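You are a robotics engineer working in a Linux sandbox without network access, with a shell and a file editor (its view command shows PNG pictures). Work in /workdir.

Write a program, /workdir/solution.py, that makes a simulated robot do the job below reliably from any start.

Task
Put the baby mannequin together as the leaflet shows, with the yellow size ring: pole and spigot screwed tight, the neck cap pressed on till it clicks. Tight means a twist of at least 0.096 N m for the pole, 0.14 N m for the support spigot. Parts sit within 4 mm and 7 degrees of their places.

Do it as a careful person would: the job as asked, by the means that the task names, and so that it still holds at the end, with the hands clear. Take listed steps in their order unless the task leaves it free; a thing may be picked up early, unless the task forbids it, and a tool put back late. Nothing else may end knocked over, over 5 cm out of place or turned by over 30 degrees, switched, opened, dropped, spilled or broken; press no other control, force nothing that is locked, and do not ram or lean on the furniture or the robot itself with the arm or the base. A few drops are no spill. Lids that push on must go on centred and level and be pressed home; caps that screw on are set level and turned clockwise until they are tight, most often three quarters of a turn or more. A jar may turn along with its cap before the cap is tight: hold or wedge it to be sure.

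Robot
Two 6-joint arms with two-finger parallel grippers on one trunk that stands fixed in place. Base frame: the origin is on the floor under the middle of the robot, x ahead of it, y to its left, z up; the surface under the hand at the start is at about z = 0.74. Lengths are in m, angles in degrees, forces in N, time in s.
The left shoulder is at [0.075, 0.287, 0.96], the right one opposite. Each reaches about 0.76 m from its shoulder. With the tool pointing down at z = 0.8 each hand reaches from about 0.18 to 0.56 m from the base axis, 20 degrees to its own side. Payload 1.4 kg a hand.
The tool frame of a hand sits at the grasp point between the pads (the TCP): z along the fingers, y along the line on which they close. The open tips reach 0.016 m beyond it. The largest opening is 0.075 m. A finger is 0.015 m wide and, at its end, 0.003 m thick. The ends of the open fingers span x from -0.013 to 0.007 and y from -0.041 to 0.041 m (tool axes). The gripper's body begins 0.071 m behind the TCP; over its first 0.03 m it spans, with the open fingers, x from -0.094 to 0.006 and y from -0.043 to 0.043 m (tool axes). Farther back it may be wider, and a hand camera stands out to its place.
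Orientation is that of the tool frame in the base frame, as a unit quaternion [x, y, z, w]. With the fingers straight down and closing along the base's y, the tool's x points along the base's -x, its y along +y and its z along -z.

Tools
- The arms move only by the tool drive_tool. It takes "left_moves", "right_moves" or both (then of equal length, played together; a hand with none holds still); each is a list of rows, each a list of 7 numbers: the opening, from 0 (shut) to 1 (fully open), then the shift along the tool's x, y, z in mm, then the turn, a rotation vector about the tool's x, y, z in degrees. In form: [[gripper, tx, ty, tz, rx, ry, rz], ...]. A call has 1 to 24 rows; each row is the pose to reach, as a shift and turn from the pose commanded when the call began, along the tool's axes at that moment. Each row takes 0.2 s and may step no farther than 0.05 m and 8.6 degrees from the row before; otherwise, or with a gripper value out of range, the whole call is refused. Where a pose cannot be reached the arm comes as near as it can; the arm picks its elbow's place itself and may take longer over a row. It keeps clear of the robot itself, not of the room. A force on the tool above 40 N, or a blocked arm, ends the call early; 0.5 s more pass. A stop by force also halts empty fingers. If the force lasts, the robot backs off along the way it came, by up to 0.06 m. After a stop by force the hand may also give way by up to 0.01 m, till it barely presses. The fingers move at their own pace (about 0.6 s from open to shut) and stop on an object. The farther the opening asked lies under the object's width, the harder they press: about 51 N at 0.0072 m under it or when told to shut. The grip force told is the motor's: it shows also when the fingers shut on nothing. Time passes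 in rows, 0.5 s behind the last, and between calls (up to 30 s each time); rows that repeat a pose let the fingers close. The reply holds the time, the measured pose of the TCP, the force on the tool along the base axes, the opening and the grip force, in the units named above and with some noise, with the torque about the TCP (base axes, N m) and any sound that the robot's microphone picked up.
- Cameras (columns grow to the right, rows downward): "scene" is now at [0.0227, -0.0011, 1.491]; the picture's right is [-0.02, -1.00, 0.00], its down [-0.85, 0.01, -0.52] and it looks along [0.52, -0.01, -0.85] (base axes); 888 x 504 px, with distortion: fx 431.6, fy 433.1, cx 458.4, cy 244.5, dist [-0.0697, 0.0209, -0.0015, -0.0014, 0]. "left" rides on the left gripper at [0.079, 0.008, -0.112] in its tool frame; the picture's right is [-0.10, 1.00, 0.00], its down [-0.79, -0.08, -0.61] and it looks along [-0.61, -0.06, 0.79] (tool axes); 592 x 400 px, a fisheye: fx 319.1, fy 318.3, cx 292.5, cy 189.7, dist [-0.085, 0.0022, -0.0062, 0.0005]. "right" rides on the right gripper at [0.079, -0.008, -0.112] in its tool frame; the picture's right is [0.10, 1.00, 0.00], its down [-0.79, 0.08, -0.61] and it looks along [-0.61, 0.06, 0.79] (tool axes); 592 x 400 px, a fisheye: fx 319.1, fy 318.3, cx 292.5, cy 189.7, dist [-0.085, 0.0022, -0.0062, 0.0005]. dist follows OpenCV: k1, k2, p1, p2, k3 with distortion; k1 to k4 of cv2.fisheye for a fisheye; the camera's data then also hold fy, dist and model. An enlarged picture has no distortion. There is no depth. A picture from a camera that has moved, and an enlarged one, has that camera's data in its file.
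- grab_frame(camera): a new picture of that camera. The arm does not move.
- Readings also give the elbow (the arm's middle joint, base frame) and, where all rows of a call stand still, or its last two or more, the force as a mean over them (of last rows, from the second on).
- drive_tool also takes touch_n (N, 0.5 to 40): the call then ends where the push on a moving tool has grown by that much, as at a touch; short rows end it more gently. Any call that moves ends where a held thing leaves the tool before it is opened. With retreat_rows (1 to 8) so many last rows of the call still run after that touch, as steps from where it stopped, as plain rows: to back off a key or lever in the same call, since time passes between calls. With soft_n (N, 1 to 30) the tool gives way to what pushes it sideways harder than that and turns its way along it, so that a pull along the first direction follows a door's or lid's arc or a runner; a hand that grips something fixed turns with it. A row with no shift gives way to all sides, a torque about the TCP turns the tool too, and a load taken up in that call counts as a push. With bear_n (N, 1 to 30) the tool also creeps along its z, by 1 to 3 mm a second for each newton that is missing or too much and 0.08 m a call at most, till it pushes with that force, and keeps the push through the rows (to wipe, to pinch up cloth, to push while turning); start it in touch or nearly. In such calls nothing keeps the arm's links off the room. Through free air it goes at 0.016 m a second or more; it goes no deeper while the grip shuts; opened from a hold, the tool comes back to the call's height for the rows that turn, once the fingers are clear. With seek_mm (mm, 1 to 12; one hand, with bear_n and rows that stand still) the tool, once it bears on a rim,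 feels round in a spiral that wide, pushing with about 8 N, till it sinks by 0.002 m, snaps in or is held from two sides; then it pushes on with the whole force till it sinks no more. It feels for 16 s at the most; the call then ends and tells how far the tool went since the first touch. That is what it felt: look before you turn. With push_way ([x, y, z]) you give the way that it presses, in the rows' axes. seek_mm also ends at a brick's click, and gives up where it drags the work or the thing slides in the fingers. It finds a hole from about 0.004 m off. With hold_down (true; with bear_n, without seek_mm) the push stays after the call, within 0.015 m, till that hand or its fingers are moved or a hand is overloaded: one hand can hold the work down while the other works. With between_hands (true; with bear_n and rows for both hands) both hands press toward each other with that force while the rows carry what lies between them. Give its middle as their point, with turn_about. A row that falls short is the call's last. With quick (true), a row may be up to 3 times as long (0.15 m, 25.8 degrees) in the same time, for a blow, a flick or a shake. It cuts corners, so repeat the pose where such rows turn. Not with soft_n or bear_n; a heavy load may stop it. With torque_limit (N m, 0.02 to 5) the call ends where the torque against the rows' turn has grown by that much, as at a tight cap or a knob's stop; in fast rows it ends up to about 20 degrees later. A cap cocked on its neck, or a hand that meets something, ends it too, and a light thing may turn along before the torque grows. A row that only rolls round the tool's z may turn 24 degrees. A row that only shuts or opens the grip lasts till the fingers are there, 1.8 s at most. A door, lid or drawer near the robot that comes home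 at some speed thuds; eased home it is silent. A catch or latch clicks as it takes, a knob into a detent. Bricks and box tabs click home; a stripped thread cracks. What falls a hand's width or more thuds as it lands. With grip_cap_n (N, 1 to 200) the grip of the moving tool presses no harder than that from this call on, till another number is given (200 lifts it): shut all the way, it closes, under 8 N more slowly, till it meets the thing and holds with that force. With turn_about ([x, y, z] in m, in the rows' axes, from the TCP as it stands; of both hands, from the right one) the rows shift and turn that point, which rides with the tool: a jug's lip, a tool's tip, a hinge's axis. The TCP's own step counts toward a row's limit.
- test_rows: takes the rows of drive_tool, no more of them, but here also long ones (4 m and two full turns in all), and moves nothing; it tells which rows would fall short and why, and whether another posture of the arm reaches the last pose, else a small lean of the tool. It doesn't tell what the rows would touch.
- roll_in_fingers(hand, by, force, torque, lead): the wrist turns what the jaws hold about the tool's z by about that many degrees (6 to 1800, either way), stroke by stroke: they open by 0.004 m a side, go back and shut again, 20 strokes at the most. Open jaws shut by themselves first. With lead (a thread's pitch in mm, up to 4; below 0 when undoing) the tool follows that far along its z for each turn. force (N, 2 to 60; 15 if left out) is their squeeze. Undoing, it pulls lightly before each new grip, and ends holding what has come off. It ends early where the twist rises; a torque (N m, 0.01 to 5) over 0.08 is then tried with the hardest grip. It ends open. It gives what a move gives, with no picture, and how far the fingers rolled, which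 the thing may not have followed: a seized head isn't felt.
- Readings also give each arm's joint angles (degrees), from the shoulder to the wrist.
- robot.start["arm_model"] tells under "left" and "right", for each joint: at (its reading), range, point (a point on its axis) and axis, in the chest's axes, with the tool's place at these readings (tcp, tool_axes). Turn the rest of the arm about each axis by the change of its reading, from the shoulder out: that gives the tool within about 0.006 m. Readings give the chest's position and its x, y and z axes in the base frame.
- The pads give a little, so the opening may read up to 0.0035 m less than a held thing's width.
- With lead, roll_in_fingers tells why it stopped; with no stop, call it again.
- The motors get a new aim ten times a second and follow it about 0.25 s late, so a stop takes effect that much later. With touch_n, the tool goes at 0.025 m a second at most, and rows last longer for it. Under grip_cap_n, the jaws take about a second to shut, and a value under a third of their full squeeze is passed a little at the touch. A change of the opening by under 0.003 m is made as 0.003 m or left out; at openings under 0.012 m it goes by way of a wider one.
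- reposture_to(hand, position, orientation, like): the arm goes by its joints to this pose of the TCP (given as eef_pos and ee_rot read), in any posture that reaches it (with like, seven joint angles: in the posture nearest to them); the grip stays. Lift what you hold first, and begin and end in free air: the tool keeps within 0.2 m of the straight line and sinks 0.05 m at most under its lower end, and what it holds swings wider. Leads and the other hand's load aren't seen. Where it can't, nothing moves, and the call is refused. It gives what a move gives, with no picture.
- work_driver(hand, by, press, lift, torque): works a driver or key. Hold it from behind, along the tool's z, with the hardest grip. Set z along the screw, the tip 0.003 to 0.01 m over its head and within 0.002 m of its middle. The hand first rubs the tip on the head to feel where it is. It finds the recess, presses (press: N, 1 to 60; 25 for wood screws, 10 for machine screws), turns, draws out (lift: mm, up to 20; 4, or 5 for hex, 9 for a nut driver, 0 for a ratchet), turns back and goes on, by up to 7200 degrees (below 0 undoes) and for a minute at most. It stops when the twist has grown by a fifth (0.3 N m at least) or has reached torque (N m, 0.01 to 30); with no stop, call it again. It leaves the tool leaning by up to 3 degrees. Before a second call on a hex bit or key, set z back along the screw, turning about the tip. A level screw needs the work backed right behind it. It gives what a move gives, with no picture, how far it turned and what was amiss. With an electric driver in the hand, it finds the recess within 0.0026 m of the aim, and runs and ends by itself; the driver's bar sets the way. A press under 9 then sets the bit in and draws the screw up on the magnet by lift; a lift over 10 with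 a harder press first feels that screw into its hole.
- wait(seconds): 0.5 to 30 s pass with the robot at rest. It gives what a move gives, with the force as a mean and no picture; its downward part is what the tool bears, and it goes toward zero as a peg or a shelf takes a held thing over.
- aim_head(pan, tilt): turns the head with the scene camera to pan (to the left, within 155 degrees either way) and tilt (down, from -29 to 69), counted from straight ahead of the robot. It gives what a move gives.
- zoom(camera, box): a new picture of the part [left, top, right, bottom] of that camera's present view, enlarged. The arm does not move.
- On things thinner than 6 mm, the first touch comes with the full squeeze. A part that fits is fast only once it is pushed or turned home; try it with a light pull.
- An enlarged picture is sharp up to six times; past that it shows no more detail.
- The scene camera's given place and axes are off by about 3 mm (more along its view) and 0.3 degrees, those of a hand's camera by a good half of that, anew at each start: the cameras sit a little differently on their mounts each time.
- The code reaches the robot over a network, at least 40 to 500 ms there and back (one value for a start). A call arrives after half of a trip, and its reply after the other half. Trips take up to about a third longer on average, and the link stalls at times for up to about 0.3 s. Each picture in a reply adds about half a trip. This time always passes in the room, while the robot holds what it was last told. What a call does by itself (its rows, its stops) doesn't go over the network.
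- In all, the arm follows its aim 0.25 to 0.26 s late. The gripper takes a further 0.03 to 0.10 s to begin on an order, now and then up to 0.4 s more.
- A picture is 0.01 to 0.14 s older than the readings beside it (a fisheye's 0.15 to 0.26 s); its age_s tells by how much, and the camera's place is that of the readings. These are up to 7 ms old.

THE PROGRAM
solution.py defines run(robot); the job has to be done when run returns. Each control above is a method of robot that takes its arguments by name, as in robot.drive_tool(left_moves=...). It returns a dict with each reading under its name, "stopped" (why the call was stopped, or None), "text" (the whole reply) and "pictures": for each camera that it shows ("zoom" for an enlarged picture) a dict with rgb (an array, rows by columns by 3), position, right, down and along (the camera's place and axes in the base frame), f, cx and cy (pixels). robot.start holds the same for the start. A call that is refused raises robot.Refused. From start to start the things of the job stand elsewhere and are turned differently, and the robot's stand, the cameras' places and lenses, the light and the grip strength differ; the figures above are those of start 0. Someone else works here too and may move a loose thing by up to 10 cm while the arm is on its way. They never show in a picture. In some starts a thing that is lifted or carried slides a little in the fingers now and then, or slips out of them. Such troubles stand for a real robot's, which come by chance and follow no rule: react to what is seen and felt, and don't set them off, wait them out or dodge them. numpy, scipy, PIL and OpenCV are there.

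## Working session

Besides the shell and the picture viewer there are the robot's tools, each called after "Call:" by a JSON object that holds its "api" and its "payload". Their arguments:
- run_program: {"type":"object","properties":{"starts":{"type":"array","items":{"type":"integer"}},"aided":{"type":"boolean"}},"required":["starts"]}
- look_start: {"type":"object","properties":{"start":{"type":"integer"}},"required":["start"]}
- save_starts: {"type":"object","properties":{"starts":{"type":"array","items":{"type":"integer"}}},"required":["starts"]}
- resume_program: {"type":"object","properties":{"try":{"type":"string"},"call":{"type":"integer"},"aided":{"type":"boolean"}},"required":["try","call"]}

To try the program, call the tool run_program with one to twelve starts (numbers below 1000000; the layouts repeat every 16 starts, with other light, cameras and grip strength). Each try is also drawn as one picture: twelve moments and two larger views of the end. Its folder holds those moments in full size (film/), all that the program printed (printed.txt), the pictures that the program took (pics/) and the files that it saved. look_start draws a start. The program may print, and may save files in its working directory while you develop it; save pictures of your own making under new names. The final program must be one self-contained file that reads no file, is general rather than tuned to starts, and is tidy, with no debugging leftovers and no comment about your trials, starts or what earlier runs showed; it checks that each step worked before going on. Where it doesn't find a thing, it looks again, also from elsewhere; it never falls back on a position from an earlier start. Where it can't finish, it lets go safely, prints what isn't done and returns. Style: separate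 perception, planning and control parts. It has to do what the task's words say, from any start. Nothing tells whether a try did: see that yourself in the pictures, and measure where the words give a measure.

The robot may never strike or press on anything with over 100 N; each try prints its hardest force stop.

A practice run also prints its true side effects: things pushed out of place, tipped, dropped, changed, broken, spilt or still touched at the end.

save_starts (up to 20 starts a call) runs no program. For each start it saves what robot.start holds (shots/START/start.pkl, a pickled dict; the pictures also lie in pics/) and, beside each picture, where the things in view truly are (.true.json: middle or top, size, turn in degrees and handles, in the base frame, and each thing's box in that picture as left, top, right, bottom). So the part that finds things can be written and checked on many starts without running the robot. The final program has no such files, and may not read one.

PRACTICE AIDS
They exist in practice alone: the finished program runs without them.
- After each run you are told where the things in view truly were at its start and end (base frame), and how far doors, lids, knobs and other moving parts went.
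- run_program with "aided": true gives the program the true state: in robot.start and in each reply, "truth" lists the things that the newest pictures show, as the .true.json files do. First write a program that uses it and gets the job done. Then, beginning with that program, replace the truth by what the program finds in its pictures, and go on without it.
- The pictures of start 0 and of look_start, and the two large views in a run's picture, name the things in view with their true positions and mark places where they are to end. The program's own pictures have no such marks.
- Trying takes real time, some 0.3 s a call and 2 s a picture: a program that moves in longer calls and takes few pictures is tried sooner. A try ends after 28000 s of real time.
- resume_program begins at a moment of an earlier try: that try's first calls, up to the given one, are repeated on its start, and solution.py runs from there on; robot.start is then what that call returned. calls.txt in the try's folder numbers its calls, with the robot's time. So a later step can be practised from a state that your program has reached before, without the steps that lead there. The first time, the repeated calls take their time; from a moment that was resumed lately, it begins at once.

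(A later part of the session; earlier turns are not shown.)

```bash
cd /workdir && cat src/70_skills.py src/80_job.py
```

```text
class Screwing:
    """Turns a part that stands on its thread, stroke by stroke, till it is tight."""
    OPENING, BEARING = 0.044, 4.0

    def __init__(self, drive, body, first, last):
        self.cell, self.hand, self.drive, self.body = drive.cell, drive.hand, drive, body
        self.first, self.last, self.foot = first, last, body.chain()[-1]
        self.needed, height = THREADS[body.name]
        self.level = apply(body.world(), UP * height)[2] - 2 * MM

    def tool(self, azimuth, rise=0.0):
        return pose(leaning(azimuth, 0), (*self.foot.world()[:2, 3], self.level + rise))

    def azimuth(self):
        middle = (self.first + self.last) / 2
        return middle + wrap(yaw_of(self.hand.tool.T) + np.pi - middle)

    def twist(self, by):
        """Turns the tool clockwise about the thread, bearing down meanwhile; gives the torque it meets."""
        hand, drive, T = self.hand, self.drive, self.hand.tool.T
        angles = np.linspace(0, -by, int(by / (7 * DEG)) + 2)
        postures = np.array([hand.solve(turn(UP * a, self.foot.world()[:3, 3]) @ T) for a in angles])
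        bearing = [hand.linkage.jacobian(q)[2] * -self.BEARING / drive.STIFFNESS for q in postures[1:]]
        aims = drive.led(postures)[0] + bearing
        return drive.command([*aims, aims[-1]])[hand.name + "_torque"][2]

    def take(self):
        """Shuts the fingers on the part at the stroke's beginning."""
        hand, drive = self.hand, self.drive
        self.foot.unsettle(0.5)
        self.cell.confirm([self.cell.view(hand)], [self.foot], [hand], 3 * MM)
        drive.reach(self.tool(self.first), within=4 * MM)
        drive.trim(self.tool(self.first, hand.tool.T[2, 3] - self.level), within=1.5 * MM, tries=3)
        drive.set_grip(0, grip_cap_n=200)
        if hand.width < 0.012:
            raise Trouble(f"the {self.body.name} is not between the fingers")

    def run(self):
        drive, torques, turned, tight = self.drive, [], 0.0, False
        while turned < (TURNS + 2.5) * 2 * np.pi and not tight:
            self.take()
            count = int((self.first - self.last) / (50 * DEG)) + 1
            for left in range(count, 0, -1):
                before = self.azimuth()
                torques.append(self.twist((before - self.last) / left))
                turned += before - self.azimuth()
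                tight = len(torques) > 8 and min(torques[-3:]) > np.median(torques[:-3]) + self.needed + 0.02
                if tight:
                    break
            note("  stroke", turned / 2 / np.pi, np.array(torques[-(count - left + 1):]), self.hand.width / MM, self.hand.squeeze, truth(self.cell, self.body), truth(self.cell, self.foot))
            drive.relax()
            drive.set_grip(self.OPENING)
            if not tight:
                drive.follow([self.hand.solve(self.tool(a)) for a in np.linspace(self.azimuth(), self.first, 20)], 0.04)
        drive.retreat(UP * 0.05)
        return tight


# ======================================================================================
# Control: handling the parts
# ======================================================================================

class Handling:
    """Takes, carries, passes and sets down parts."""
    PARKED = np.array([-62, 4, 96, 78, 90, 0]) * DEG

    def __init__(self, cell, planner):
        self.cell, self.planner = cell, planner
        self.drives = {hand: Drive(cell, hand) for hand in cell.hands}

    def travel_to(self, hand, actual):
        drive = self.drives[hand]
        way = self.planner.room(hand).route(actual, drive.grip * OPEN)
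        drive.follow([q - hand.bias(q - hand.bias(q)) for q in way], 0.02 if hand.load else 0.03)

    def travel(self, hand, T):
        self.travel_to(hand, hand.solve(T) + hand.bias(hand.solve(T)))

    def park(self, *hands):
        for hand in hands:
            if np.abs(hand.q - self.PARKED).max() > 8 * DEG:
                self.travel_to(hand, self.PARKED + hand.bias(self.PARKED))

    def back_off(self, hand, by=Grasps.BACKS[-1]):
        self.drives[hand].retreat(hand.tool.T[:3, 2] * -by)

    def look_at_load(self, hand):
        hand.load.unsettle()
        self.cell.confirm(self.cell.views_of(hand.load, hand), [hand.load], [hand])

    def grip(self, hold, body):
        """Shuts the fingers on a part, which then moves with them."""
        hand, drive = hold.hand, self.drives[hold.hand]
        T = body.world() @ hold.T
        drive.trim(T, within=1.2 * MM)
        note("  trimmed", twist(inv(T) @ hand.tool.T) * 1e3)
        drive.set_grip(0, grip_cap_n=200)
        note("  width", hand.width / MM, hold.width / MM, hand.squeeze)
        if not -8 * MM < hand.width - hold.width < 4 * MM:
            drive.set_grip(hold.width + 2 * Grasps.SPARE)
            self.back_off(hand)
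            raise Trouble(f"the fingers have missed the {body.name}")
        body.join(hand.tool)
        body.T = shift(-EY * apply(body.T, hold.T[:3, 3])[1]) @ body.T
        hand.load = body

    def pick(self, hold, body):
        """Takes a part and lifts it, unless a close look shows it to lie much otherwise than was thought."""
        cell, hand, drive = self.cell, hold.hand, self.drives[hold.hand]
        expected = body.world() @ hold.T
        self.park(cell.other(hand))
        self.planner.tried.append((hand, expected))
        drive.grip = self.planner.opening(hold, body) / OPEN
        self.travel(hand, expected @ shift(UP * -Grasps.BACKS[-1]))
        body.unsettle(0.5)
        views = cell.views_of(body, hand)
        if body.name in LYING:
            cell.observe(views, [], [hand])
            if cell.reconsider(body, views + [cell.view(hand, body.middle(), 3 * body.shape.radius)]):
                return
        cell.confirm(views, [body], [hand])
        if norm((body.world() @ hold.T - expected)[:3, 3]) > 8 * MM:
            return
        drive.line(body.world() @ hold.T @ shift(UP * -0.02))
        cell.confirm(cell.views_of(body, hand), [body], [hand], 3 * MM)
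        drive.line(body.world() @ hold.T)
        self.grip(hold, body)
        drive.retreat(UP * 0.04, free=False)
        self.look_at_load(hand)

    def release(self, hand, parent=None):
        body = hand.load
        opening = self.planner.opening(Hold(hand, inv(body.T), hand.width + 2 * MM), body)
        body.join(parent)
        hand.load = None
        self.drives[hand].set_grip(opening)
        self.back_off(hand)

    def lower_to_table(self, hand, goal):
        """Sets the load down from just above this pose, and lets it go."""
        body, drive = hand.load, self.drives[hand]
        drive.reach(shift(UP * 5 * MM) @ goal @ inv(body.T), within=4 * MM)
        for _ in range(3):
            down = UP * (TABLE_Z - 2 * MM - body.lowest())
            drive.push(apply(body.T, body.shape.centre), -1.5 * UP, [shift(down) @ hand.tool.T])
            if body.lowest() < TABLE_Z + 1.5 * MM:
                break
        drive.relax()
        note("  put down", twist(inv(goal) @ body.world()) * 1e3)
        self.release(hand)
        if body.name not in LYING and body.T[2, 2] > np.cos(15 * DEG):
            body.T = pose(rot(swing(body.T[:3, 2], UP)) @ body.T[:3, :3], (*body.T[:2, 3], TABLE_Z))
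        body.spread = 2 * body.slack()

    def put_down(self, hand, goal):
        body = hand.load
        self.travel(hand, shift(UP * 0.04) @ goal @ inv(body.T))
        self.look_at_load(hand)
        self.lower_to_table(hand, goal)
        self.cell.confirm(self.cell.views_of(body, hand), [body], [hand], 7 * MM)

    def hand_over(self, hold, body):
        cell, taker, giver = self.cell, hold.hand, self.cell.other(hold.hand)
        place = self.planner.meeting(Hold(giver, inv(body.T), giver.width), hold, self.planner.rooms([body]))
        self.park(taker)
        self.travel(giver, place @ inv(body.T))
        self.look_at_load(giver)
        self.drives[taker].grip = 1.0
        self.travel(taker, body.world() @ hold.T @ shift(UP * -0.06))
        for back in (0.025, 0):
            cell.confirm([cell.view(giver), *cell.views_of(body, taker)], [body], cell.hands)
            self.drives[taker].line(body.world() @ hold.T @ shift(UP * -back))
        self.grip(hold, body)
        giver.load = None
        self.drives[giver].set_grip(OPEN)
        self.back_off(giver, 0.06)
        self.park(giver)
        self.look_at_load(taker)

    def shove(self, nudge, body):
        """Pushes or draws a part along the table with shut fingers."""
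        cell, hand, drive = self.cell, nudge.hand, self.drives[nudge.hand]
        self.park(cell.other(hand))
        drive.grip, middle = 0.0, body.middle()
        self.travel(hand, nudge.tool @ shift(UP * -Grasps.BACKS[-1]))
        for back in (0.015, 0):
            cell.confirm(cell.views_of(body, hand), [body], [hand])
            drive.line(shift(body.middle() - middle) @ nudge.tool @ shift(UP * -back))
        begin = shift(body.middle() - middle) @ nudge.tool
        drive.trim(begin, Nudge.TIP, 1.5 * MM)
        for t in (0.5, 1):
            drive.line(shift(nudge.move * t) @ begin, 0.005, free=False)
        body.T = shift(nudge.move - unit(nudge.move) * 6 * MM) @ body.T
        drive.retreat(UP * 0.02 - hand.tool.T[:3, 2] * 0.02)
        body.unsettle(3)
        cell.confirm(cell.views_of(body, hand), [body], [hand], 10 * MM)

    def fetch(self, body, goals, rise=0.04, exact=True, depth=0):
        """Gets a part into a hand that can take it to one of the goal poses; gives that hand and pose."""
        cell, planner = self.cell, self.planner
        for _ in range(14):
            hand = cell.holder_of(body)
            hindrance = None if hand or depth > 1 else planner.hindrance(body)
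            if hindrance:
                self.set_aside(hindrance, body.middle(), depth + 1)
                continue
            plan = planner.plan(body, goals, rise, exact)
            planned(cell, body, plan)
            if plan.goal is None:
                nudge = None if hand else planner.nudge(body)
                if nudge is None:
                    break
                self.shove(nudge, body)
            elif not hand:
                self.pick(plan.holds[0], body)
            elif len(plan.holds) > 1:
                self.hand_over(plan.holds[1], body)
            elif plan.final:
                return hand, plan.goal
            else:
                self.put_down(hand, plan.goal)
        raise Trouble(f"found no way to handle the {body.name}")

    def set_aside(self, body, away=None, depth=0):
        """Moves a part to a free place where it can be taken well when it is its turn."""
        note("set aside", body.name)
        places, rooms = self.planner.free_places(body, 6, away), self.planner.later_rooms(body)
        handy = [T for T in places if self.planner.effort(body, rooms, T) < 2.5]
        self.put_down(*self.fetch(body, handy or places, exact=False, depth=depth))

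    def unload(self, hand):
        """Sets down whatever a hand holds, even if it is not sure how that sits in the fingers."""
        body = hand.load
        body.unsettle(2)
        self.cell.observe(self.cell.views_of(body, hand), [body], [hand], 8 * MM)
        goal = self.planner.landing_place(hand)
        self.travel(hand, shift(UP * 0.04) @ goal @ inv(body.T))
        self.lower_to_table(hand, goal)

    def recover(self):
        """Leaves both hands empty and parked."""
        for hand in sorted(self.cell.hands, key=lambda hand: hand.load is not None):
            drive = self.drives[hand]
            drive.relax()
            if not hand.load and np.abs(hand.q - self.PARKED).max() > 8 * DEG:
                if hand.width > 4 * MM and drive.grip == 0:
                    drive.set_grip(hand.width + Grasps.SPARE)
                if self.planner.room(hand).gap(hand.actual(), tool_balls(hand.width)) < 0.015:
                    self.back_off(hand)
            if hand.load:
                self.unload(hand)
            self.park(hand)


# ======================================================================================
# The job
# ======================================================================================

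class Assembly:
    STEPS = (("cover", 1), ("pole", 1), ("yellow", 1), ("spigot", 1), ("hip", 1), ("waist", 1), ("chest", 1),
             ("arm", 1), ("arm", 2), ("neck", 1), ("cap", 1))
    LOOKOUTS = np.array([(10, 9, 91, 80, 94, -65), (26, 12, 82, 62, 76, -31), (17, 10, 89, 79, 90, 2),
                         (15, 23, 67, 80, 95, 34)]) * DEG
    TRIES = 7

    def __init__(self, robot):
        self.cell = Cell(robot)
        self.planner = Planner(self.cell)
        self.handling = Handling(self.cell, self.planner)
        self.tight = []

    def survey(self):
        """Finds the things from the head, then from both hands, which also shows how the arms truly stand."""
        cell, handling = self.cell, self.handling
        for drive in handling.drives.values():
            drive.follow([handling.PARKED])
        cell.call("aim_head", pan=8, tilt=56)
        views = [cell.survey()]
        for hand in cell.hands:
            mounted = False
            for q in self.LOOKOUTS:
                handling.travel_to(hand, q + hand.bias(q))
                mounted = mounted or cell.find_mount(hand)
                views.append(cell.locate(hand))
            handling.park(hand)
        cell.things = [body for body in cell.things if body.name not in LYING]
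        self.explore(views, ORDER + ("foot",))

    def explore(self, views, names):
        """Looks for what is missing, from more and more sides, till all things of these names are found."""
        cell, handling = self.cell, self.handling
        for _ in range(7):
            hideouts = cell.seek(views)
            if not len(hideouts) or not set(names) & set(cell.missing()):
                break
            hand, posture = self.planner.vantage(hideouts, views)
            handling.park(cell.other(hand))
            handling.travel_to(hand, posture)
            views.append(cell.locate(hand))
        handling.park(*cell.hands)

    def review(self, name):
        """Makes sure where the things are, and above all those of this name."""
        cell = self.cell
        self.handling.park(*cell.hands)
        if cell.strays(cell.overview(800.0)) or set(ORDER) & set(cell.missing()):
            view = cell.overview().freeze()
            for body in cell.strays(view):
                note("stray", truth(cell, body))
                if len(cell.family(body)) > 1:
                    cell.trace(body, [view])
                else:
                    cell.forget(body)
            self.explore([view], (name, "foot"))
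        if not cell.named("foot"):
            raise Trouble("the foot is not to be seen")

    def place_foot(self):
        foot = self.cell.named("foot")[0]
        place = self.planner.foot_place(foot)
        if place is not None and not self.planner.tried:
            self.handling.put_down(*self.handling.fetch(foot, [place], exact=False))

    def clear_the_way(self):
        """Moves the parts that would be hard to take once the mannequin has grown."""
        planner = self.planner
        for body in [b for b in self.cell.things if b.name in ORDER[ORDER.index("hip") + 1:]]:
            later = planner.effort(body, planner.later_rooms(body))
            if later > planner.HARD and planner.effort(body, planner.rooms([body])) < later - 2:
                self.handling.set_aside(body)

    def mount(self, name):
        cell, handling, joint = self.cell, self.handling, JOINTS[name]
        host = cell.mounted(joint.host)[0]
        body, goals = self.planner.next_part(name)
        before = host.world()
        hand, goal = handling.fetch(body, goals, joint.rise)
        self.planner.tried.append((hand, goal @ inv(body.T)))
        handling.travel(hand, shift(UP * joint.rise) @ goal @ inv(body.T))
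        insertion = Insertion(handling.drives[hand], host, inv(before) @ goal)
        insertion.run()
        handling.release(hand, host)
        body.T, body.spread = insertion.seat.copy(), body.slack()
        self.check_seat(body, hand)

    def check_seat(self, body, hand):
        """Takes a part for loose again if it is not seen to be home."""
        cell, host, seat = self.cell, body.parent, body.T.copy()
        for member in cell.family(body):
            member.unsettle()
        body.spread = body.leeway(1.5, 2)
        seen = cell.observe(cell.views_of(body, hand), [body], [hand], 4 * MM)
        off, askew = norm(apply(body.T, body.shape.centre) - apply(seat, body.shape.centre)), angle(body.T[:3, 2], UP)
        note("  seat", seen, off / MM, askew / DEG, truth(cell, body), truth(cell, host))
        if not seen or off > 4 * MM or askew > 7 * DEG:
            body.join(None)
            raise Trouble(f"the {body.name} is not home")
        body.T, body.spread = seat, body.slack()

    def screw(self, body):
        cell, handling = self.cell, self.handling
        hand, first, last = self.planner.strokes(body, apply(body.world(), UP * (THREADS[body.name][1] - 2 * MM)))
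        note("screw", hand.name, first / DEG, last / DEG)
        screwing = Screwing(handling.drives[hand], body, first, last)
        handling.park(cell.other(hand))
        handling.drives[hand].grip = screwing.OPENING / OPEN
        handling.travel(hand, screwing.tool(first, 0.05))
        cell.confirm([cell.view(hand), cell.view(hand, body.middle(), 0.1)], [body], [hand], 4 * MM)
        if not screwing.run():
            raise Trouble(f"the {body.name} does not get tight")
        body.T = pose(rot(UP * yaw_of(body.T)), JOINTS[body.name].seat[:3, 3] - UP * TURNS * PITCH)
        self.tight.append(body)

    def undone(self):
        return [(name, count) for name, count in self.STEPS if len(self.cell.mounted(name)) < count
                or name in THREADS and self.cell.mounted(name)[0] not in self.tight]

    def do(self, name, count):
        self.review(name)
        if len(self.cell.mounted(name)) < count:
            if name == "cover":
                self.place_foot()
            if name == "hip":
                self.clear_the_way()
            self.mount(name)
        if name in THREADS:
            self.screw(self.cell.mounted(name)[0])
        self.planner.tried.clear()

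    def run(self):
        self.survey()
        tries = Counter()
        while self.undone() and tries[self.undone()[0]] < self.TRIES:
            step = self.undone()[0]
            tries[step] += 1
            stage(self, step)
            try:
                self.do(*step)
            except Trouble as trouble:
                print(f"The {step[0]}: {trouble}.")
                stage(self, "trouble")
                self.recover()
        self.recover()

    def recover(self):
        for _ in range(3):
            try:
                return self.handling.recover()
            except Trouble as trouble:
                print(f"While letting go: {trouble}.")


def run(robot):
    assembly = Assembly(robot)
    try:
        assembly.run()
    except Trouble as trouble:
        print(f"Cannot go on: {trouble}.")
    left = [name for name, _ in assembly.undone()]
    print("Not done: " + ", ".join(left) + "." if left else "The mannequin is put together.")
```

```bash
cd /workdir && cat src/47_cell.py; cat dev/harness.py
```

```text
# ======================================================================================
# Perception: keeping track of the hands and the things
# ======================================================================================

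class Cell:
    """The robot, its cameras, and what is known about the things before it."""

    WORKPLACE = np.array(list(itertools.product((0.24, 0.85), (-0.58, 0.7), (TABLE_Z, 0.88))))
    LARGE = ("hip", "waist", "chest", "foot", "holder", "board")
    SMALL = ("arm", "arm", "neck", "cap", "yellow", "blue", "cover", "spigot", "pole")

    def __init__(self, robot):
        self.robot = robot
        self.hands = [Hand(name, robot.start) for name in HANDS]
        self.things = []
        self.head = self.table = None
        self.clicks = 0
        self.lenses = {name: View(picture) for name, picture in robot.start["pictures"].items()}

    def call(self, control, **arguments):
        try:
            reply = getattr(self.robot, control)(**arguments)
        except self.robot.Refused as refusal:
            raise Trouble(f"{control} was refused: {refusal}") from refusal
        for hand in self.hands:
            hand.read(reply)
        self.clicks += "click" in reply["text"]
        return reply

    def named(self, name):
        return [body for body in self.things if body.name == name]

    def mounted(self, name):
        return [body for body in self.named(name) if body.chain()[-1] in self.named("foot")]

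    def family(self, body):
        return [b for b in self.things if b.chain()[-1] is body.chain()[-1]]

    def missing(self):
        return list((Counter(self.LARGE + self.SMALL) - Counter(b.name for b in self.things)).elements())

    def forget(self, body):
        self.things = [b for b in self.things if b is not body]
        for hand in self.hands:
            hand.load = None if hand.load is body else hand.load

    def other(self, hand):
        return self.hands[1 - self.hands.index(hand)]

    def holder_of(self, body):
        return next((hand for hand in self.hands if hand.tool in body.chain()), None)

    def marks(self):
        """The things that stand firm at well-known places."""
        return [b for b in self.things if b.name not in LYING + ("leaflet",) and not self.holder_of(b)]

    def view(self, hand=None, point=None, span=None):
        """A picture by a hand's camera or the head's; enlarged if a point and its span are given."""
        camera = hand.name if hand else "scene"
        lens = self.lenses[camera]
        lens.T, lens.parent = (hand.mount, hand.tool) if hand else (np.eye(4), self.head)
        if point is None:
            picture = self.robot.grab_frame(camera=camera)["pictures"][camera]
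        else:
            half = np.clip(span / 2 * lens.f[0] / norm(point - lens.eye()), 42, 150)
            half = half * (np.ones(2) if hand else lens.size / lens.size[1])
            middle = np.clip(lens.project(point), half, lens.size - half)
            frame = np.r_[middle - half, middle + half].astype(int).tolist()
            picture = self.robot.zoom(camera=camera, box=frame)["pictures"]["zoom"]
        view = View(picture, lens.T, lens.parent)
        view.screens = [body for h in self.hands for body in h.bodies()
                        if not (h is hand and (body is h.camera or body.name == "link"))]
        return view

    def views_of(self, body, hand):
        return [self.view(hand), self.view(None, body.middle(), 2.5 * body.shape.radius + 0.05)]

    def overview(self, f=1400.0):
        """A sharp view of the whole workplace by the head's camera."""
        view = self.view()
        pixels = view.project(self.WORKPLACE)
        size = (0.93 * view.size * view.f[0] / f).astype(int)
        low, high = np.maximum(pixels.min(0), 0), np.minimum(pixels.max(0), view.size) - size
        corners = [np.linspace(a, b, int((b - a) / (0.85 * n)) + 2).astype(int) for a, b, n in zip(low, high, size)]
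        boxes = [np.r_[corner, corner + size].tolist() for corner in itertools.product(*corners)]
        view.sharpen(self.WORKPLACE, [self.robot.zoom(camera="scene", box=b)["pictures"]["zoom"] for b in boxes], f)
        return view

    def survey(self):
        """Maps the table, finds the things on it, and from their sizes how the head's camera sits."""
        self.head = Frame(View.told(self.robot.grab_frame(camera="scene")["pictures"]["scene"]))
        plain, view = self.view(), self.overview()
        self.table = Table(plain)
        search = Search([plain], self.table, [])
        search.gather(["leaflet"], 0.3)
        search = Search([view], self.table, search.known)
        search.gather(self.LARGE, 0.35)
        self.things = search.known
        marks = self.marks()
        for body in marks:
            body.loosen((10, 10, 0.05), (0.02, 0.02, 3))
        priors = [Prior(self.head, np.r_[4 * MM, 4 * MM, 8 * MM, np.full(3, 0.35 * DEG)])]
        Fit([view], marks, priors + [Prior(b, b.spread) for b in marks], self.things, 4 * MM)
        for body in marks:
            body.spread = body.slack() / 16
        self.table.mark_clutter(Evidence(view, self.table, self.things))
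        self.seek([view])
        return view.freeze()

    def seek(self, views):
        """Finds those of the missing things that the views show; gives the spots where the rest may lie."""
        search = Search(views, self.table, self.things)
        search.gather(self.missing())
        note("  seek", len(views), [truth(self, b) for b in search.known[len(self.things):]])
        self.things = search.known
        return self.table.hideouts(search)

    def observe(self, views, sought, hands=(), reach=5 * MM):
        """Fits some things, what is joined to them, and hands to the views; changes nothing if these deny it."""
        loose = [b for b in self.things if any(b in self.family(body) for body in sought)]
        marks = [b for b in self.marks() if hands and b not in loose]
        for scale in (0, 3):
            by_hand = [hand.prior() for hand in hands]
            priors = by_hand + [Prior(body, body.spread + scale ** 2 * body.slack()) for body in loose]
            fit = Fit(views, loose + marks, priors, self.things, reach + 3 * scale * MM)
            report(self, views, sought, hands, priors, fit, scale)
            if not any(fit.denies(body) for body in [*sought, *[None] * bool(hands)]):
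                for hand, prior in zip(hands, by_hand):
                    hand.learn(prior, fit.spread_of(hand.tool))
                for body in loose:
                    body.surface()
                    body.spread = fit.spread_of(body) + body.slack() / 36
                return True
            for prior in priors:
                prior.frame.T = prior.T
        return False

    def confirm(self, views, sought, hands=(), reach=5 * MM):
        if not self.observe(views, sought, hands, reach):
            raise Trouble(f"the {' or the '.join(body.name for body in sought)} is not where it was")

    def strays(self, view):
        """The things on the table that a view does not show at their places."""
        return [body for body in self.things if body.parent is None and body.name != "leaflet"
                and not self.observe([view], [body], reach=4 * MM)]

    def trace(self, root, views):
        """Follows a thing that carries others to where it has been shoved."""
        family, before = self.family(root), root.T
        search = Search(views, self.table, [b for b in self.things if b not in family])
        moves = poses(np.eye(3), np.mgrid[-0.14:0.14:0.007, -0.14:0.14:0.007, 0:1].reshape(3, -1).T)
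        worth = sum(search.weigh(b.shape, moves @ b.world())[0] * b.shape.areas.sum() for b in family)
        root.T = moves[worth.argmax()] @ before
        root.unsettle(3)
        if not self.observe(views, [root], reach=10 * MM):
            root.T = before

    def reconsider(self, body, views):
        """Searches anew for a thing whose outline misleads; tells whether it lies much otherwise than thought."""
        search, T = Search(views, self.table, [b for b in self.things if b is not body]), body.world()
        guesses = [T, T @ turn(EX * np.pi, body.shape.centre)] + search.guesses(body.name, True)
        offers = [search.judge(body.name, guess, True) for guess in guesses]
        worth, sure, _, best = max(offers, key=lambda offer: offer[0])
        axes = (0, 2) if body.name in SYMMETRY else (2,)
        same = [offer[0] for offer in offers if norm(offer[3].middle() - body.middle()) < 4 * MM
                and all(angle(offer[3].T[:3, k], T[:3, k]) < 12 * DEG for k in axes)]
        note("  reconsider", [round(o[0], 2) for o in offers], sure, same, truth(self, body), truth(self, best))
        if sure > 0.5 and worth > 1.12 * max(same, default=0):
            body.T, body.spread = best.T, best.spread
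            return True
        return False

    def locate(self, hand):
        """Finds where a hand truly is from its camera's view of the things, and gives that view."""
        view, marks, prior = self.view(hand), self.marks(), hand.prior()
        Fit([view], marks, [prior], self.things, float(np.clip(2.5 * hand.doubt(), 4 * MM, 40 * MM)), 60)
        fit = Fit([view], marks, [prior], self.things, 3 * MM, 100)
        share, amount = fit.support()
        note("  locate", hand.name, share, amount, prior.miss() * 1e3)
        if share < 0.55 or amount < 60:
            hand.tool.T = prior.T
        else:
            hand.learn(prior, fit.spread_of(hand.tool))
        return view.freeze()

    def find_mount(self, hand):
        """Finds how the camera sits on the hand from its view of the fingers."""
        view = self.view(hand)
        view.screens = [hand.palm]
        fit = Fit([view], hand.fingers, [Prior(view, np.repeat([1.7 * MM, 0.17 * DEG], 3))], (), 6 * MM, 200)
        if fit.support()[0] > 0.55:
            hand.mount = view.T
        return fit.support()[0] > 0.55

# ---------------------------------------------------------------- dev harness
import pickle, os, time, sys, traceback
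from PIL import Image
np.set_printoptions(precision=2, suppress=True, linewidth=170)
NAMES={'mannequin foot':'foot','cover ring':'cover','yellow size ring':'yellow','hip piece':'hip','waist piece':'waist','chest piece':'chest','neck piece':'neck','mannequin arm':'arm','pole':'pole','support spigot':'spigot','neck cap':'cap','peg board':'board','arm holder':'holder','blue size ring':'blue'}
_out=open('out.txt','w');_print=print;START=int(os.getcwd().split('start')[-1]) if 'start' in os.getcwd() else -1
def _r(x): return round(float(x),2) if isinstance(x,(float,np.floating)) else type(x)(_r(y) for y in x) if isinstance(x,(list,tuple)) else x
def note(*a): _print(*[_r(x) for x in a],file=_out,flush=True)
def print(*a):
    note('PRINT',*a)
    if a[0].startswith(('Not done','The mannequin is','Cannot')): _print(*a)
class Spy:
    def __init__(s,robot): s.r=robot;s.start=robot.start;s.Refused=robot.Refused;s.n=0;s.log=[];s.truth=robot.start.get('truth');s.last=robot.start;s.spent={};s.t0=time.time();s.time=0
    def __getattr__(s,k):
        def f(**a):
            t=time.time();r=getattr(s.r,k)(**a);s.n+=1;s.last=r;u=s.spent.setdefault(k,[0,0]);u[0]+=1;u[1]+=time.time()-t;s.time=r.get('time',s.time)
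            if r.get('truth') and r.get('pictures'): s.truth=r['truth']+[t for t in s.truth or [] if t['name'] not in [u['name'] for u in r['truth']]]
            s.log.append((s.n,k,a,{x:y for x,y in r.items() if x not in('pictures','truth')}));return r
        return f
_vi=View.__init__
def _keep(self,picture,*a): _vi(self,picture,*a);self.rgb=picture['rgb']
View.__init__=_keep
def rgb_of(v):
    w,b,g=cv2.split(v.tones)[:3];m=b-g/3;return (np.exp(cv2.merge([m+w/2,m+g,m-w/2]))-10).clip(0,255).astype(np.uint8)
def draw(view,fit=None,bodies=()):
    big=view.rgb.shape[:2]!=view.tones.shape[:2];img=rgb_of(view) if big else view.rgb.copy()
    es=[e for e in fit.edges if e.view is view] if fit else [Edges(view,b,list(bodies),.002,300) for b in bodies]
    for e in es:
        if not e.count: continue
        P=view.project(apply(e.body.world(),e.local));fo=e.found if fit else np.ones(len(P))
        for p,f in zip(P,fo): cv2.circle(img,tuple(int(x) for x in p*16),14,(0,255,0) if f>.4 else (255,0,0),-1,cv2.LINE_AA,4)
    return img
def sheet(name,imgs):
    im=Image.new('RGB',(sum(i.shape[1] for i in imgs),max(i.shape[0] for i in imgs)));x=0
    for i in imgs: im.paste(Image.fromarray(i),(x,0));x+=i.shape[1]
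    im.save(name+'.jpg',quality=85)
def truth(cell,b):
    ts=[t for t in cell.robot.truth or [] if NAMES.get(t['name'])==b.name]
    if not ts: return f'<{b.name} {np.round(b.middle()*1e3).astype(int)} t{np.degrees(angle(b.world()[:3,2],UP)):.0f}>'
    t=min(ts,key=lambda t:norm(t['centre']-b.middle()))
    return f"<{b.name} {np.round(np.array(t['centre'])*1e3).astype(int)} y{t['yaw']:.0f} t{t['tilt']} err {np.round((b.middle()-t['centre'])/MM,1)} t{np.degrees(angle(b.world()[:3,2],UP)):.0f}>"
def mark(body,*a): body.marks=a
def report(cell,views,sought,hands,priors,fit,scale):
    bad=any(fit.denies(b) for b in [*sought,*[None]*bool(hands)])
    if hands or bad or scale:
        moved={id(p.frame):p.miss() for p in priors}
        note(f'    @{cell.robot.n} look{"*" if scale else ""}{" DENIED" if bad else ""} all {fit.support()[0]:.2f}',*[f'{h.name[0]}{norm(moved[id(h.tool)][:3])/MM:.1f}' for h in hands],
             *[f"{b.name} {[round(float(fit.support(b,v)[0]),2) for v in views]} n{fit.support(b)[1]:.0f} d{norm(moved[id(b)][:3])/MM:.1f}/{norm(moved[id(b)][3:])/DEG:.1f} {truth(cell,b)}" for b in sought])
        sheet(f'{cell.robot.n:04d}_{"_".join(b.name for b in sought)}{"_wide" if scale else ""}',[draw(v,fit) for v in views])
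def heard(r):
    s=' | '.join(l for l in r['text'].split('\n') if not any(l.startswith(k) for k in("stops so far","left_","right_",'chest','head','time','truth','left joints','right joints')))[:400]
    if s.strip(): note('    HEARD',s)
def gaps(ins,what):
    g=ins.gap()/MM;note(f'  @{ins.cell.robot.n} {what}',np.array([g@ins.side,g@ins.across,g[2]]),f'of {ins.joint.travel/MM:.0f}',ins.hand.force)
def planned(cell,body,plan):
    note(f'plan {body.name} @{cell.robot.n} cpu{time.process_time():.0f}',plan.cost,[f'{h.hand.name[0]} w{h.width/MM:.0f} t{np.degrees(angle((body.world()@h.T)[:3,2],-UP)):.0f}' for h in plan.holds],plan.final,plan.goal is not None and (plan.goal[:3,3]/MM).astype(int))
def save_state(job,name):
    c=job.cell;fr={id(h.tool):h.name for h in c.hands};fr.update({id(b):i for i,b in enumerate(c.things)})
    d=dict(n=c.robot.n,head=c.head.T,things=[(b.name,b.T,b.spread,fr.get(id(b.parent)),b in job.tight) for b in c.things],table={k:v for k,v in vars(c.table).items() if k!='points'},tried=[(h.name,T) for h,T in job.planner.tried],
      hands=[({k:getattr(h,k) for k in('errors','covariance','lash','mount','q','width')},fr.get(id(h.load)),{k:v for k,v in vars(job.handling.drives[h]).items() if k not in('cell','hand')}) for h in c.hands])
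    pickle.dump(d,open(name+'.pkl','wb'))
def stage(job,step):
    r=job.cell.robot;name=step if isinstance(step,str) else f'{step[0]}{step[1]}'
    if name=='trouble': note(*traceback.format_exc().split('\n')[-12:-1:2])
    note(f'===== {name} @{r.n} sim {r.time:.0f} real {time.time()-r.t0:.0f} cpu {time.process_time():.0f}');save_state(job,f'state_{r.n:04d}_{name}')
def restore(job,d,now=None):
    c=job.cell;c.head=Frame(d['head']);c.things=[Body(n,SHAPES[n],T) for n,T,*_ in d['things']];c.table=t=Table.__new__(Table);vars(t).update(d['table'])
    t.points=np.dstack([np.moveaxis(np.indices(t.SIZE),0,-1)*t.CELL+t.CORNER,np.full(t.SIZE,TABLE_Z)])
    fr={h.name:h.tool for h in c.hands};fr.update(dict(enumerate(c.things)))
    for b,(_,_,sp,par,tight) in zip(c.things,d['things']): b.spread=sp;b.parent=fr.get(par);job.tight+=[b]*tight
    job.planner.tried=[(c.hands[HANDS.index(n)],T) for n,T in d['tried']]
    for h,(v,load,dr) in zip(c.hands,d['hands']):
        vars(h).update(v);h.load=fr.get(load);vars(job.handling.drives[h]).update(dr);h._place()
        if now: h.read(now)
def finish(r):
    pickle.dump(r.log,open('log.pkl','wb'));import resource
    note('END sim',r.time,'real',round(time.time()-r.t0),'cpu',round(time.process_time()),'MB',resource.getrusage(0).ru_maxrss//1024,{k:(n,round(t)) for k,(n,t) in r.spent.items()})
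_run=run;RESUME=None
def run(robot):
    spy=Spy(robot)
    if RESUME:
        d=pickle.load(open(RESUME,'rb'));now=spy.start;spy.start=pickle.load(open(os.path.dirname(RESUME)+'/start.pkl','rb'));spy.n=d['n'];Assembly.survey=lambda job: restore(job,d,now)
    pickle.dump(spy.start,open('start.pkl','wb'))
    try: _run(spy)
    except Exception: note(traceback.format_exc());raise
    finally: finish(spy)
```

```bash
cd /workdir && cat src/20_fit.py
```

```text
# ======================================================================================
# Perception: fitting shapes to the edges in pictures
# ======================================================================================

# Usual colour of each material as (warmth = log R/B, log brightness), the table's being zero.
TONES = np.array([(0, 0), (0.7, 0.25), (1.5, -0.1), (2.0, 0.3), (-0.6, -0.5), (1.15, 0.2),
                  (0.4, -0.8), (0.3, 0.0), (0.45, 0.3), (0.4, -0.3)])


class Frame:
    """A pose, given in a parent frame, that fits may correct."""

    def __init__(self, T, parent=None):
        self.T, self.parent = np.array(T, float), parent

    def chain(self):
        return [self] + (self.parent.chain() if self.parent else [])

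    def world(self):
        return self.parent.world() @ self.T if self.parent else self.T.copy()

    def join(self, parent):
        """Stays where it is, but moves with this parent from now on."""
        self.T, self.parent = inv(parent.world()) @ self.world() if parent else self.world(), parent


class Body(Frame):
    def __init__(self, name, shape, T, parent=None):
        super().__init__(T, parent)
        self.name, self.shape = name, shape
        self.spread = np.diag(np.repeat([2 * MM, 2 * DEG], 3) ** 2)

    def middle(self):
        return apply(self.world(), self.shape.centre)

    def lowest(self):
        return apply(self.world(), self.shape.corners)[:, 2].min()

    def surface(self):
        """Comes up out of the table, where a fit has left it too low."""
        if self.parent is None:
            self.T = shift(UP * max(TABLE_Z - self.lowest(), 0)) @ self.T

    def leeway(self, shifts, turns):
        """The covariance if its middle is so far off along the base's axes (mm), and turned about them."""
        A = np.kron(np.eye(2), self.world()[:3, :3].T)
        A[:3, 3:] = np.cross(self.shape.centre, A[3:, 3:].T).T
        return (A * np.r_[np.ones(3) * shifts * MM, np.ones(3) * turns * DEG] ** 2) @ A.T

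    def loosen(self, shifts, turns):
        self.spread = self.leeway(shifts, turns)

    def slack(self):
        """The covariance of how a touch may move it: on its host, on the table, or in the fingers."""
        if isinstance(self.parent, Body):
            return self.leeway(0.4, (0.5, 0.5, 3 if self.name == "hip" else 0.5))
        if self.parent is None and self.T[2, 2] > np.cos(DEG) and self.T[2, 3] < TABLE_Z + 2 * MM:
            return self.leeway((2, 2, 0.2), (0.1, 0.1, 2.5))
        return self.leeway(2, 2.5)

    def unsettle(self, scale=1.0):
        self.spread = self.spread + scale ** 2 * self.slack()


def tones_of(rgb):
    """Warmth, brightness, greenness and glare of each pixel."""
    r, g, b = cv2.split(cv2.GaussianBlur(np.log(rgb.astype(np.float32) + 10), (0, 0), 0.6))
    return cv2.merge([r - b, (r + g + b) / 3, g - (r + b) / 2, ((r - 5.52) / 0.04).clip(0, 1)])


class View(Frame):
    """One picture with its lens; the frame is the camera's (x right, y down, z ahead)."""

    def __init__(self, picture, T=None, parent=None):
        super().__init__(self.told(picture) if T is None else T, parent)
        self.f = np.array([picture["f"], picture.get("fy", picture["f"])])
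        self.c = np.array([picture["cx"], picture["cy"]])
        self.model, self.dist = picture.get("model"), picture.get("dist")
        self.size = np.array(picture["rgb"].shape[1::-1])
        self.tones, self.screens = tones_of(picture["rgb"]), []

    @staticmethod
    def told(picture):
        axes = np.c_[picture["right"], picture["down"], picture["along"]]
        return pose(Rotation.from_matrix(axes).as_matrix(), picture["position"])

    def eye(self):
        return self.world()[:3, 3]

    def distort(self, x, y, z):
        k = self.dist
        if self.model == "fisheye":
            r = np.maximum(np.hypot(x, y), 1e-9)
            t = np.minimum(np.arctan2(r, z), 1.35)
            s = t * (1 + t * t * (k[0] + t * t * (k[1] + t * t * (k[2] + t * t * k[3])))) / r
            return np.stack([x * s, y * s], -1)
        z = np.maximum(z, 1e-4)
        a, b = x / z, y / z
        if self.model == "radial":
            r2 = np.minimum(a * a + b * b, 4)
            g = 1 + k[0] * r2 + k[1] * r2 * r2
            a, b = (a * g + 2 * k[2] * a * b + k[3] * (r2 + 2 * a * a),
                    b * g + k[2] * (r2 + 2 * b * b) + 2 * k[3] * a * b)
        return np.stack([a, b], -1)

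    def project(self, points):
        local = apply(inv(self.world()), points)
        return self.distort(*np.moveaxis(local, -1, 0)) * self.f + self.c

    def rays(self, pixels):
        goal = (np.asarray(pixels, float) - self.c) / self.f

        def direction(p):
            if self.model != "fisheye":
                return unit(np.concatenate([p, np.ones_like(p[..., :1])], -1))
            t = norm(p)[..., None]
            return np.concatenate([unit(p) * np.sin(t), np.cos(t)], -1)

        guess = goal.copy()
        for _ in range(8 if self.model else 0):
            guess += goal - self.distort(*np.moveaxis(direction(guess), -1, 0))
        return direction(guess) @ self.world()[:3, :3].T

    def on_level(self, pixels, z):
        rays, eye = self.rays(pixels), self.eye()
        return eye + rays * ((z - eye[2]) / np.minimum(rays[..., 2], -1e-3))[..., None]

    def shows(self, pixels, margin=0):
        inside = ((pixels >= margin) & (pixels <= self.size - 1 - margin)).all(-1)
        return inside & (norm(pixels - self.c) < 290) if self.model == "fisheye" else inside

    def sample(self, pixels):
        return cv2.remap(self.tones, pixels.astype(np.float32), None, cv2.INTER_LINEAR,
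                         borderMode=cv2.BORDER_REPLICATE)

    def freeze(self):
        """Stays true to the moment it was taken, wherever the hands go."""
        self.join(None)
        self.screens = [Body(b.name, b.shape, b.world()) for b in self.screens]
        return self

    def sharpen(self, volume, enlargements, f=1400.0):
        """Becomes a sharp view of a volume, pieced together from enlargements of its parts."""
        local = apply(inv(self.world()), volume)
        spots = local[:, :2] / local[:, 2:] * f
        low, size = spots.min(0), np.ptp(spots, axis=0).astype(int)
        u, v = np.meshgrid(*(np.arange(n, dtype=np.float32) + np.float32(a) for n, a in zip(size, low)))
        self.tones = self.sample(self.distort(u, v, f) * self.f + self.c)
        self.f, self.c, self.size, self.model = np.full(2, f), -low, size, None
        for picture in enlargements:
            k, tones = f / picture["f"], tones_of(picture["rgb"])
            placing = np.c_[np.eye(2) * k, self.c - k * np.array([picture["cx"], picture["cy"]])]
            plain = cv2.warpAffine(self.tones, placing, tones.shape[1::-1], flags=cv2.WARP_INVERSE_MAP)[::9, ::9]
            tones[..., :3] += np.median((plain - tones[::9, ::9])[plain[..., 1] > 0], 0)[:3]
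            cv2.warpAffine(tones, placing, size.tolist(), self.tones, borderMode=cv2.BORDER_TRANSPARENT)


def first_hit(eye, rays, bodies):
    """Depth, material and the body's number (-1: none) for rays from one eye."""
    depth = np.full(len(rays), np.inf)
    material = np.where(rays[:, 2] < -0.1, TABLE, OTHER)
    owner = np.full(len(rays), -1)
    for number, body in enumerate(bodies):
        back = inv(body.world())
        t, face = body.shape.cast(apply(back, eye), rays @ back[:3, :3].T)
        nearer = t < depth
        depth[nearer], owner[nearer] = t[nearer], number
        material[nearer] = body.shape.material[face[nearer]]
    return depth, material, owner


class Edges:
    """A body's outline in one view, and how much each spot across it looks like that edge."""

    def __init__(self, view, body, scenery, reach, count):
        self.view, self.body = view, body
        T, eye = body.world(), view.eye()
        self.scale = view.f[0] / max(norm(body.middle() - eye), 0.05)
        step = max(4 / self.scale, 9 * body.shape.radius / count)
        local, run, crease = body.shape.outline(apply(inv(T), eye), step)
        points = apply(T, local)
        pixels = view.project(points)
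        along = unit(view.project(points + run @ T[:3, :3].T * 1e-4) - pixels)
        across = along[:, ::-1] * [1, -1]
        keep = view.shows(pixels, 3)
        local, points, pixels, along, across, crease = (
            a[keep] for a in (local, points, pixels, along, across, crease))
        self.count = 0
        if not len(local):
            return
        rays = view.rays(np.r_[pixels - 1.5 * across, pixels + 1.5 * across])
        bodies = [body] + [b for b in scenery + view.screens if b is not body]
        depth, material, owner = (a.reshape(2, -1) for a in first_hit(eye, rays, bodies))
        own_depth = norm(points - eye)
        slack = 0.6 * MM + 4 / self.scale
        keep = (depth.max(0) > own_depth - slack) & (owner == 0).any(0)
        keep &= ~((owner > 0) & (depth < own_depth - slack - 2 * MM)).any(0)
        self.local, self.pixels, self.across = local[keep], pixels[keep], across[keep]
        self.material, self.crease = material[:, keep], crease[keep]
        self.count = len(self.local)
        if self.count:
            self._measure(along[keep], float(np.clip(reach * self.scale, 3, 90)))

    def _measure(self, along, reach):
        self.pitch = max(0.5, reach / 24)
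        n, w = int(np.ceil(reach / self.pitch)), 3
        marks = np.arange(-n - w, n + w + 1) * self.pitch
        line = self.pixels[:, None] + self.across[:, None] * marks[:, None]
        spread = max(1.0, self.pitch)
        profile = sum(self.view.sample(line + along[:, None] * k * spread) for k in (-2, -1, 0, 1, 2))
        length = 2 * n + 1
        jump = sum(weight * (profile[:, w + k:w + k + length] - profile[:, w - k:w - k + length])
                   for k, weight in ((1, 0.45), (2, 0.35), (3, 0.2))) / 5
        before, after = self.material
        expected = TONES[after] - TONES[before]
        vague = np.isin(self.material, (STEEL, OTHER)).any(0)
        warm = np.where(vague, np.abs(expected[:, 0]) > 0.8, np.abs(expected[:, 0]) > 0.25)
        light = ~vague & (np.abs(expected[:, 1]) > 0.6)
        size = np.hypot(jump[..., 0], jump[..., 1])
        agreement = (jump[..., :2] * unit(np.sign(expected) * np.c_[warm, 0.7 * light])[:, None]).sum(2)
        strength = np.where((warm | light)[:, None], np.minimum(size, 2 * agreement), size).clip(0)
        full = np.where(warm | light, 0.22, 0.1)[:, None]
        left, mid, right = strength[:, :-2], strength[:, 1:-1], strength[:, 2:]
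        peak = (mid >= left) & (mid > right) & self.view.shows(line[:, w + 1:-w - 1], 2)
        between = 0.5 * (left - right) / np.minimum(left - 2 * mid + right, -1e-6)
        score = np.where(peak, mid ** 3 / (mid ** 3 + full ** 3) * (1 + 0.5 * np.minimum(mid, 1)), 0)
        best = np.argsort(-score, axis=1)[:, :5]
        self.score = np.take_along_axis(score, best, 1)
        self.offset = np.take_along_axis(marks[w + 1:-w - 1] + between.clip(-1, 1) * self.pitch, best, 1)
        self.trust = np.where((self.material == STEEL).any(0) & ~warm, 0.5, 1.0)

    def pull(self, sigma):
        """World points, their gradients, and how far and how surely the edges pull them."""
        points = apply(self.body.world(), self.local)
        pixels = self.view.project(points + np.r_[np.zeros((1, 3)), np.eye(3) * 1e-5][:, None])
        place = ((pixels - self.pixels) * self.across).sum(2)
        gap = self.offset - place[0][:, None]
        likely = self.score * np.exp(-0.5 * (gap / sigma) ** 2)
        total = likely.sum(1) + 1e-12
        self.found = total / (total + 0.15)
        self.gap = (likely * gap).sum(1) / total
        return points, (place[1:] - place[0]).T / 1e-5, self.gap, self.found * self.trust


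class Prior:
    """Lets a fit move a frame: spreads along and about its own axes, or a full covariance."""

    def __init__(self, frame, spread, T=None):
        spread = np.asarray(spread, float)
        self.frame, self.T = frame, frame.T.copy() if T is None else T
        self.information = np.diag(spread ** -2.0) if spread.ndim == 1 else np.linalg.inv(spread)

    def miss(self):
        return twist(inv(self.T) @ self.frame.T)


class Fit:
    """Moves the frames that have priors till the bodies' outlines lie on the views' edges."""

    def __init__(self, views, bodies, priors, scenery=(), reach=8 * MM, count=150, finest=0.8):
        self.priors = priors
        scenery = list(bodies) + [b for b in scenery if b not in bodies]
        while True:
            self.edges = [Edges(v, b, scenery, reach, count) for v in views for b in bodies]
            self.edges = [e for e in self.edges if e.count]
            for share in (0.5, 0.5, 0.35, 0.35, 0.25, 0.25, 0.18):
                self._step(share * reach, finest)
            if reach * 0.18 * max([e.scale for e in self.edges] + [0]) < finest:
                break
            reach *= 0.36

    def _step(self, width, finest):
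        n = 6 * len(self.priors)
        H, g = np.zeros((n, n)), np.zeros(n)
        for e in self.edges:
            sigma = max(width * e.scale, finest)
            points, gradient, gap, weight = e.pull(sigma)
            J = np.zeros((len(points), n))
            for i, prior in enumerate(self.priors):
                sign = (prior.frame in e.body.chain()) - (prior.frame in e.view.chain())
                if sign:
                    W = prior.frame.world()
                    local = gradient @ W[:3, :3]
                    J[:, 6 * i:6 * i + 6] = sign * np.c_[local, np.cross(apply(inv(W), points), local)]
            weight = weight / (sigma ** 2 + (0.25 * MM * e.scale) ** 2)
            H += (J.T * weight) @ J
            g += J.T @ (weight * gap)
        self.evidence = H.copy()
        for i, prior in enumerate(self.priors):
            span = slice(6 * i, 6 * i + 6)
            H[span, span] += prior.information
            g[span] -= prior.information @ prior.miss()
        self.covariance = np.linalg.inv(H)
        for prior, move in zip(self.priors, (self.covariance @ g).reshape(-1, 6)):
            prior.frame.T = prior.frame.T @ untwist(move)

    def spread_of(self, frame):
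        i = 6 * [prior.frame for prior in self.priors].index(frame)
        return self.covariance[i:i + 6, i:i + 6]

    def support(self, body=None, view=None):
        """The share of the visible outline that was found, and how many points that is."""
        chosen = [e for e in self.edges if body in (None, e.body) and view in (None, e.view)]
        found = sum((e.found * e.trust).sum() for e in chosen)
        return found / max(sum(e.trust.sum() for e in chosen), 1), found

    def denies(self, body):
        """Whether the views show the place where a body is thought to be, but not the body."""
        shown = sum(e.trust.sum() for e in self.edges if body in (None, e.body))
        return shown > 12 and self.support(body)[0] < 0.4
```

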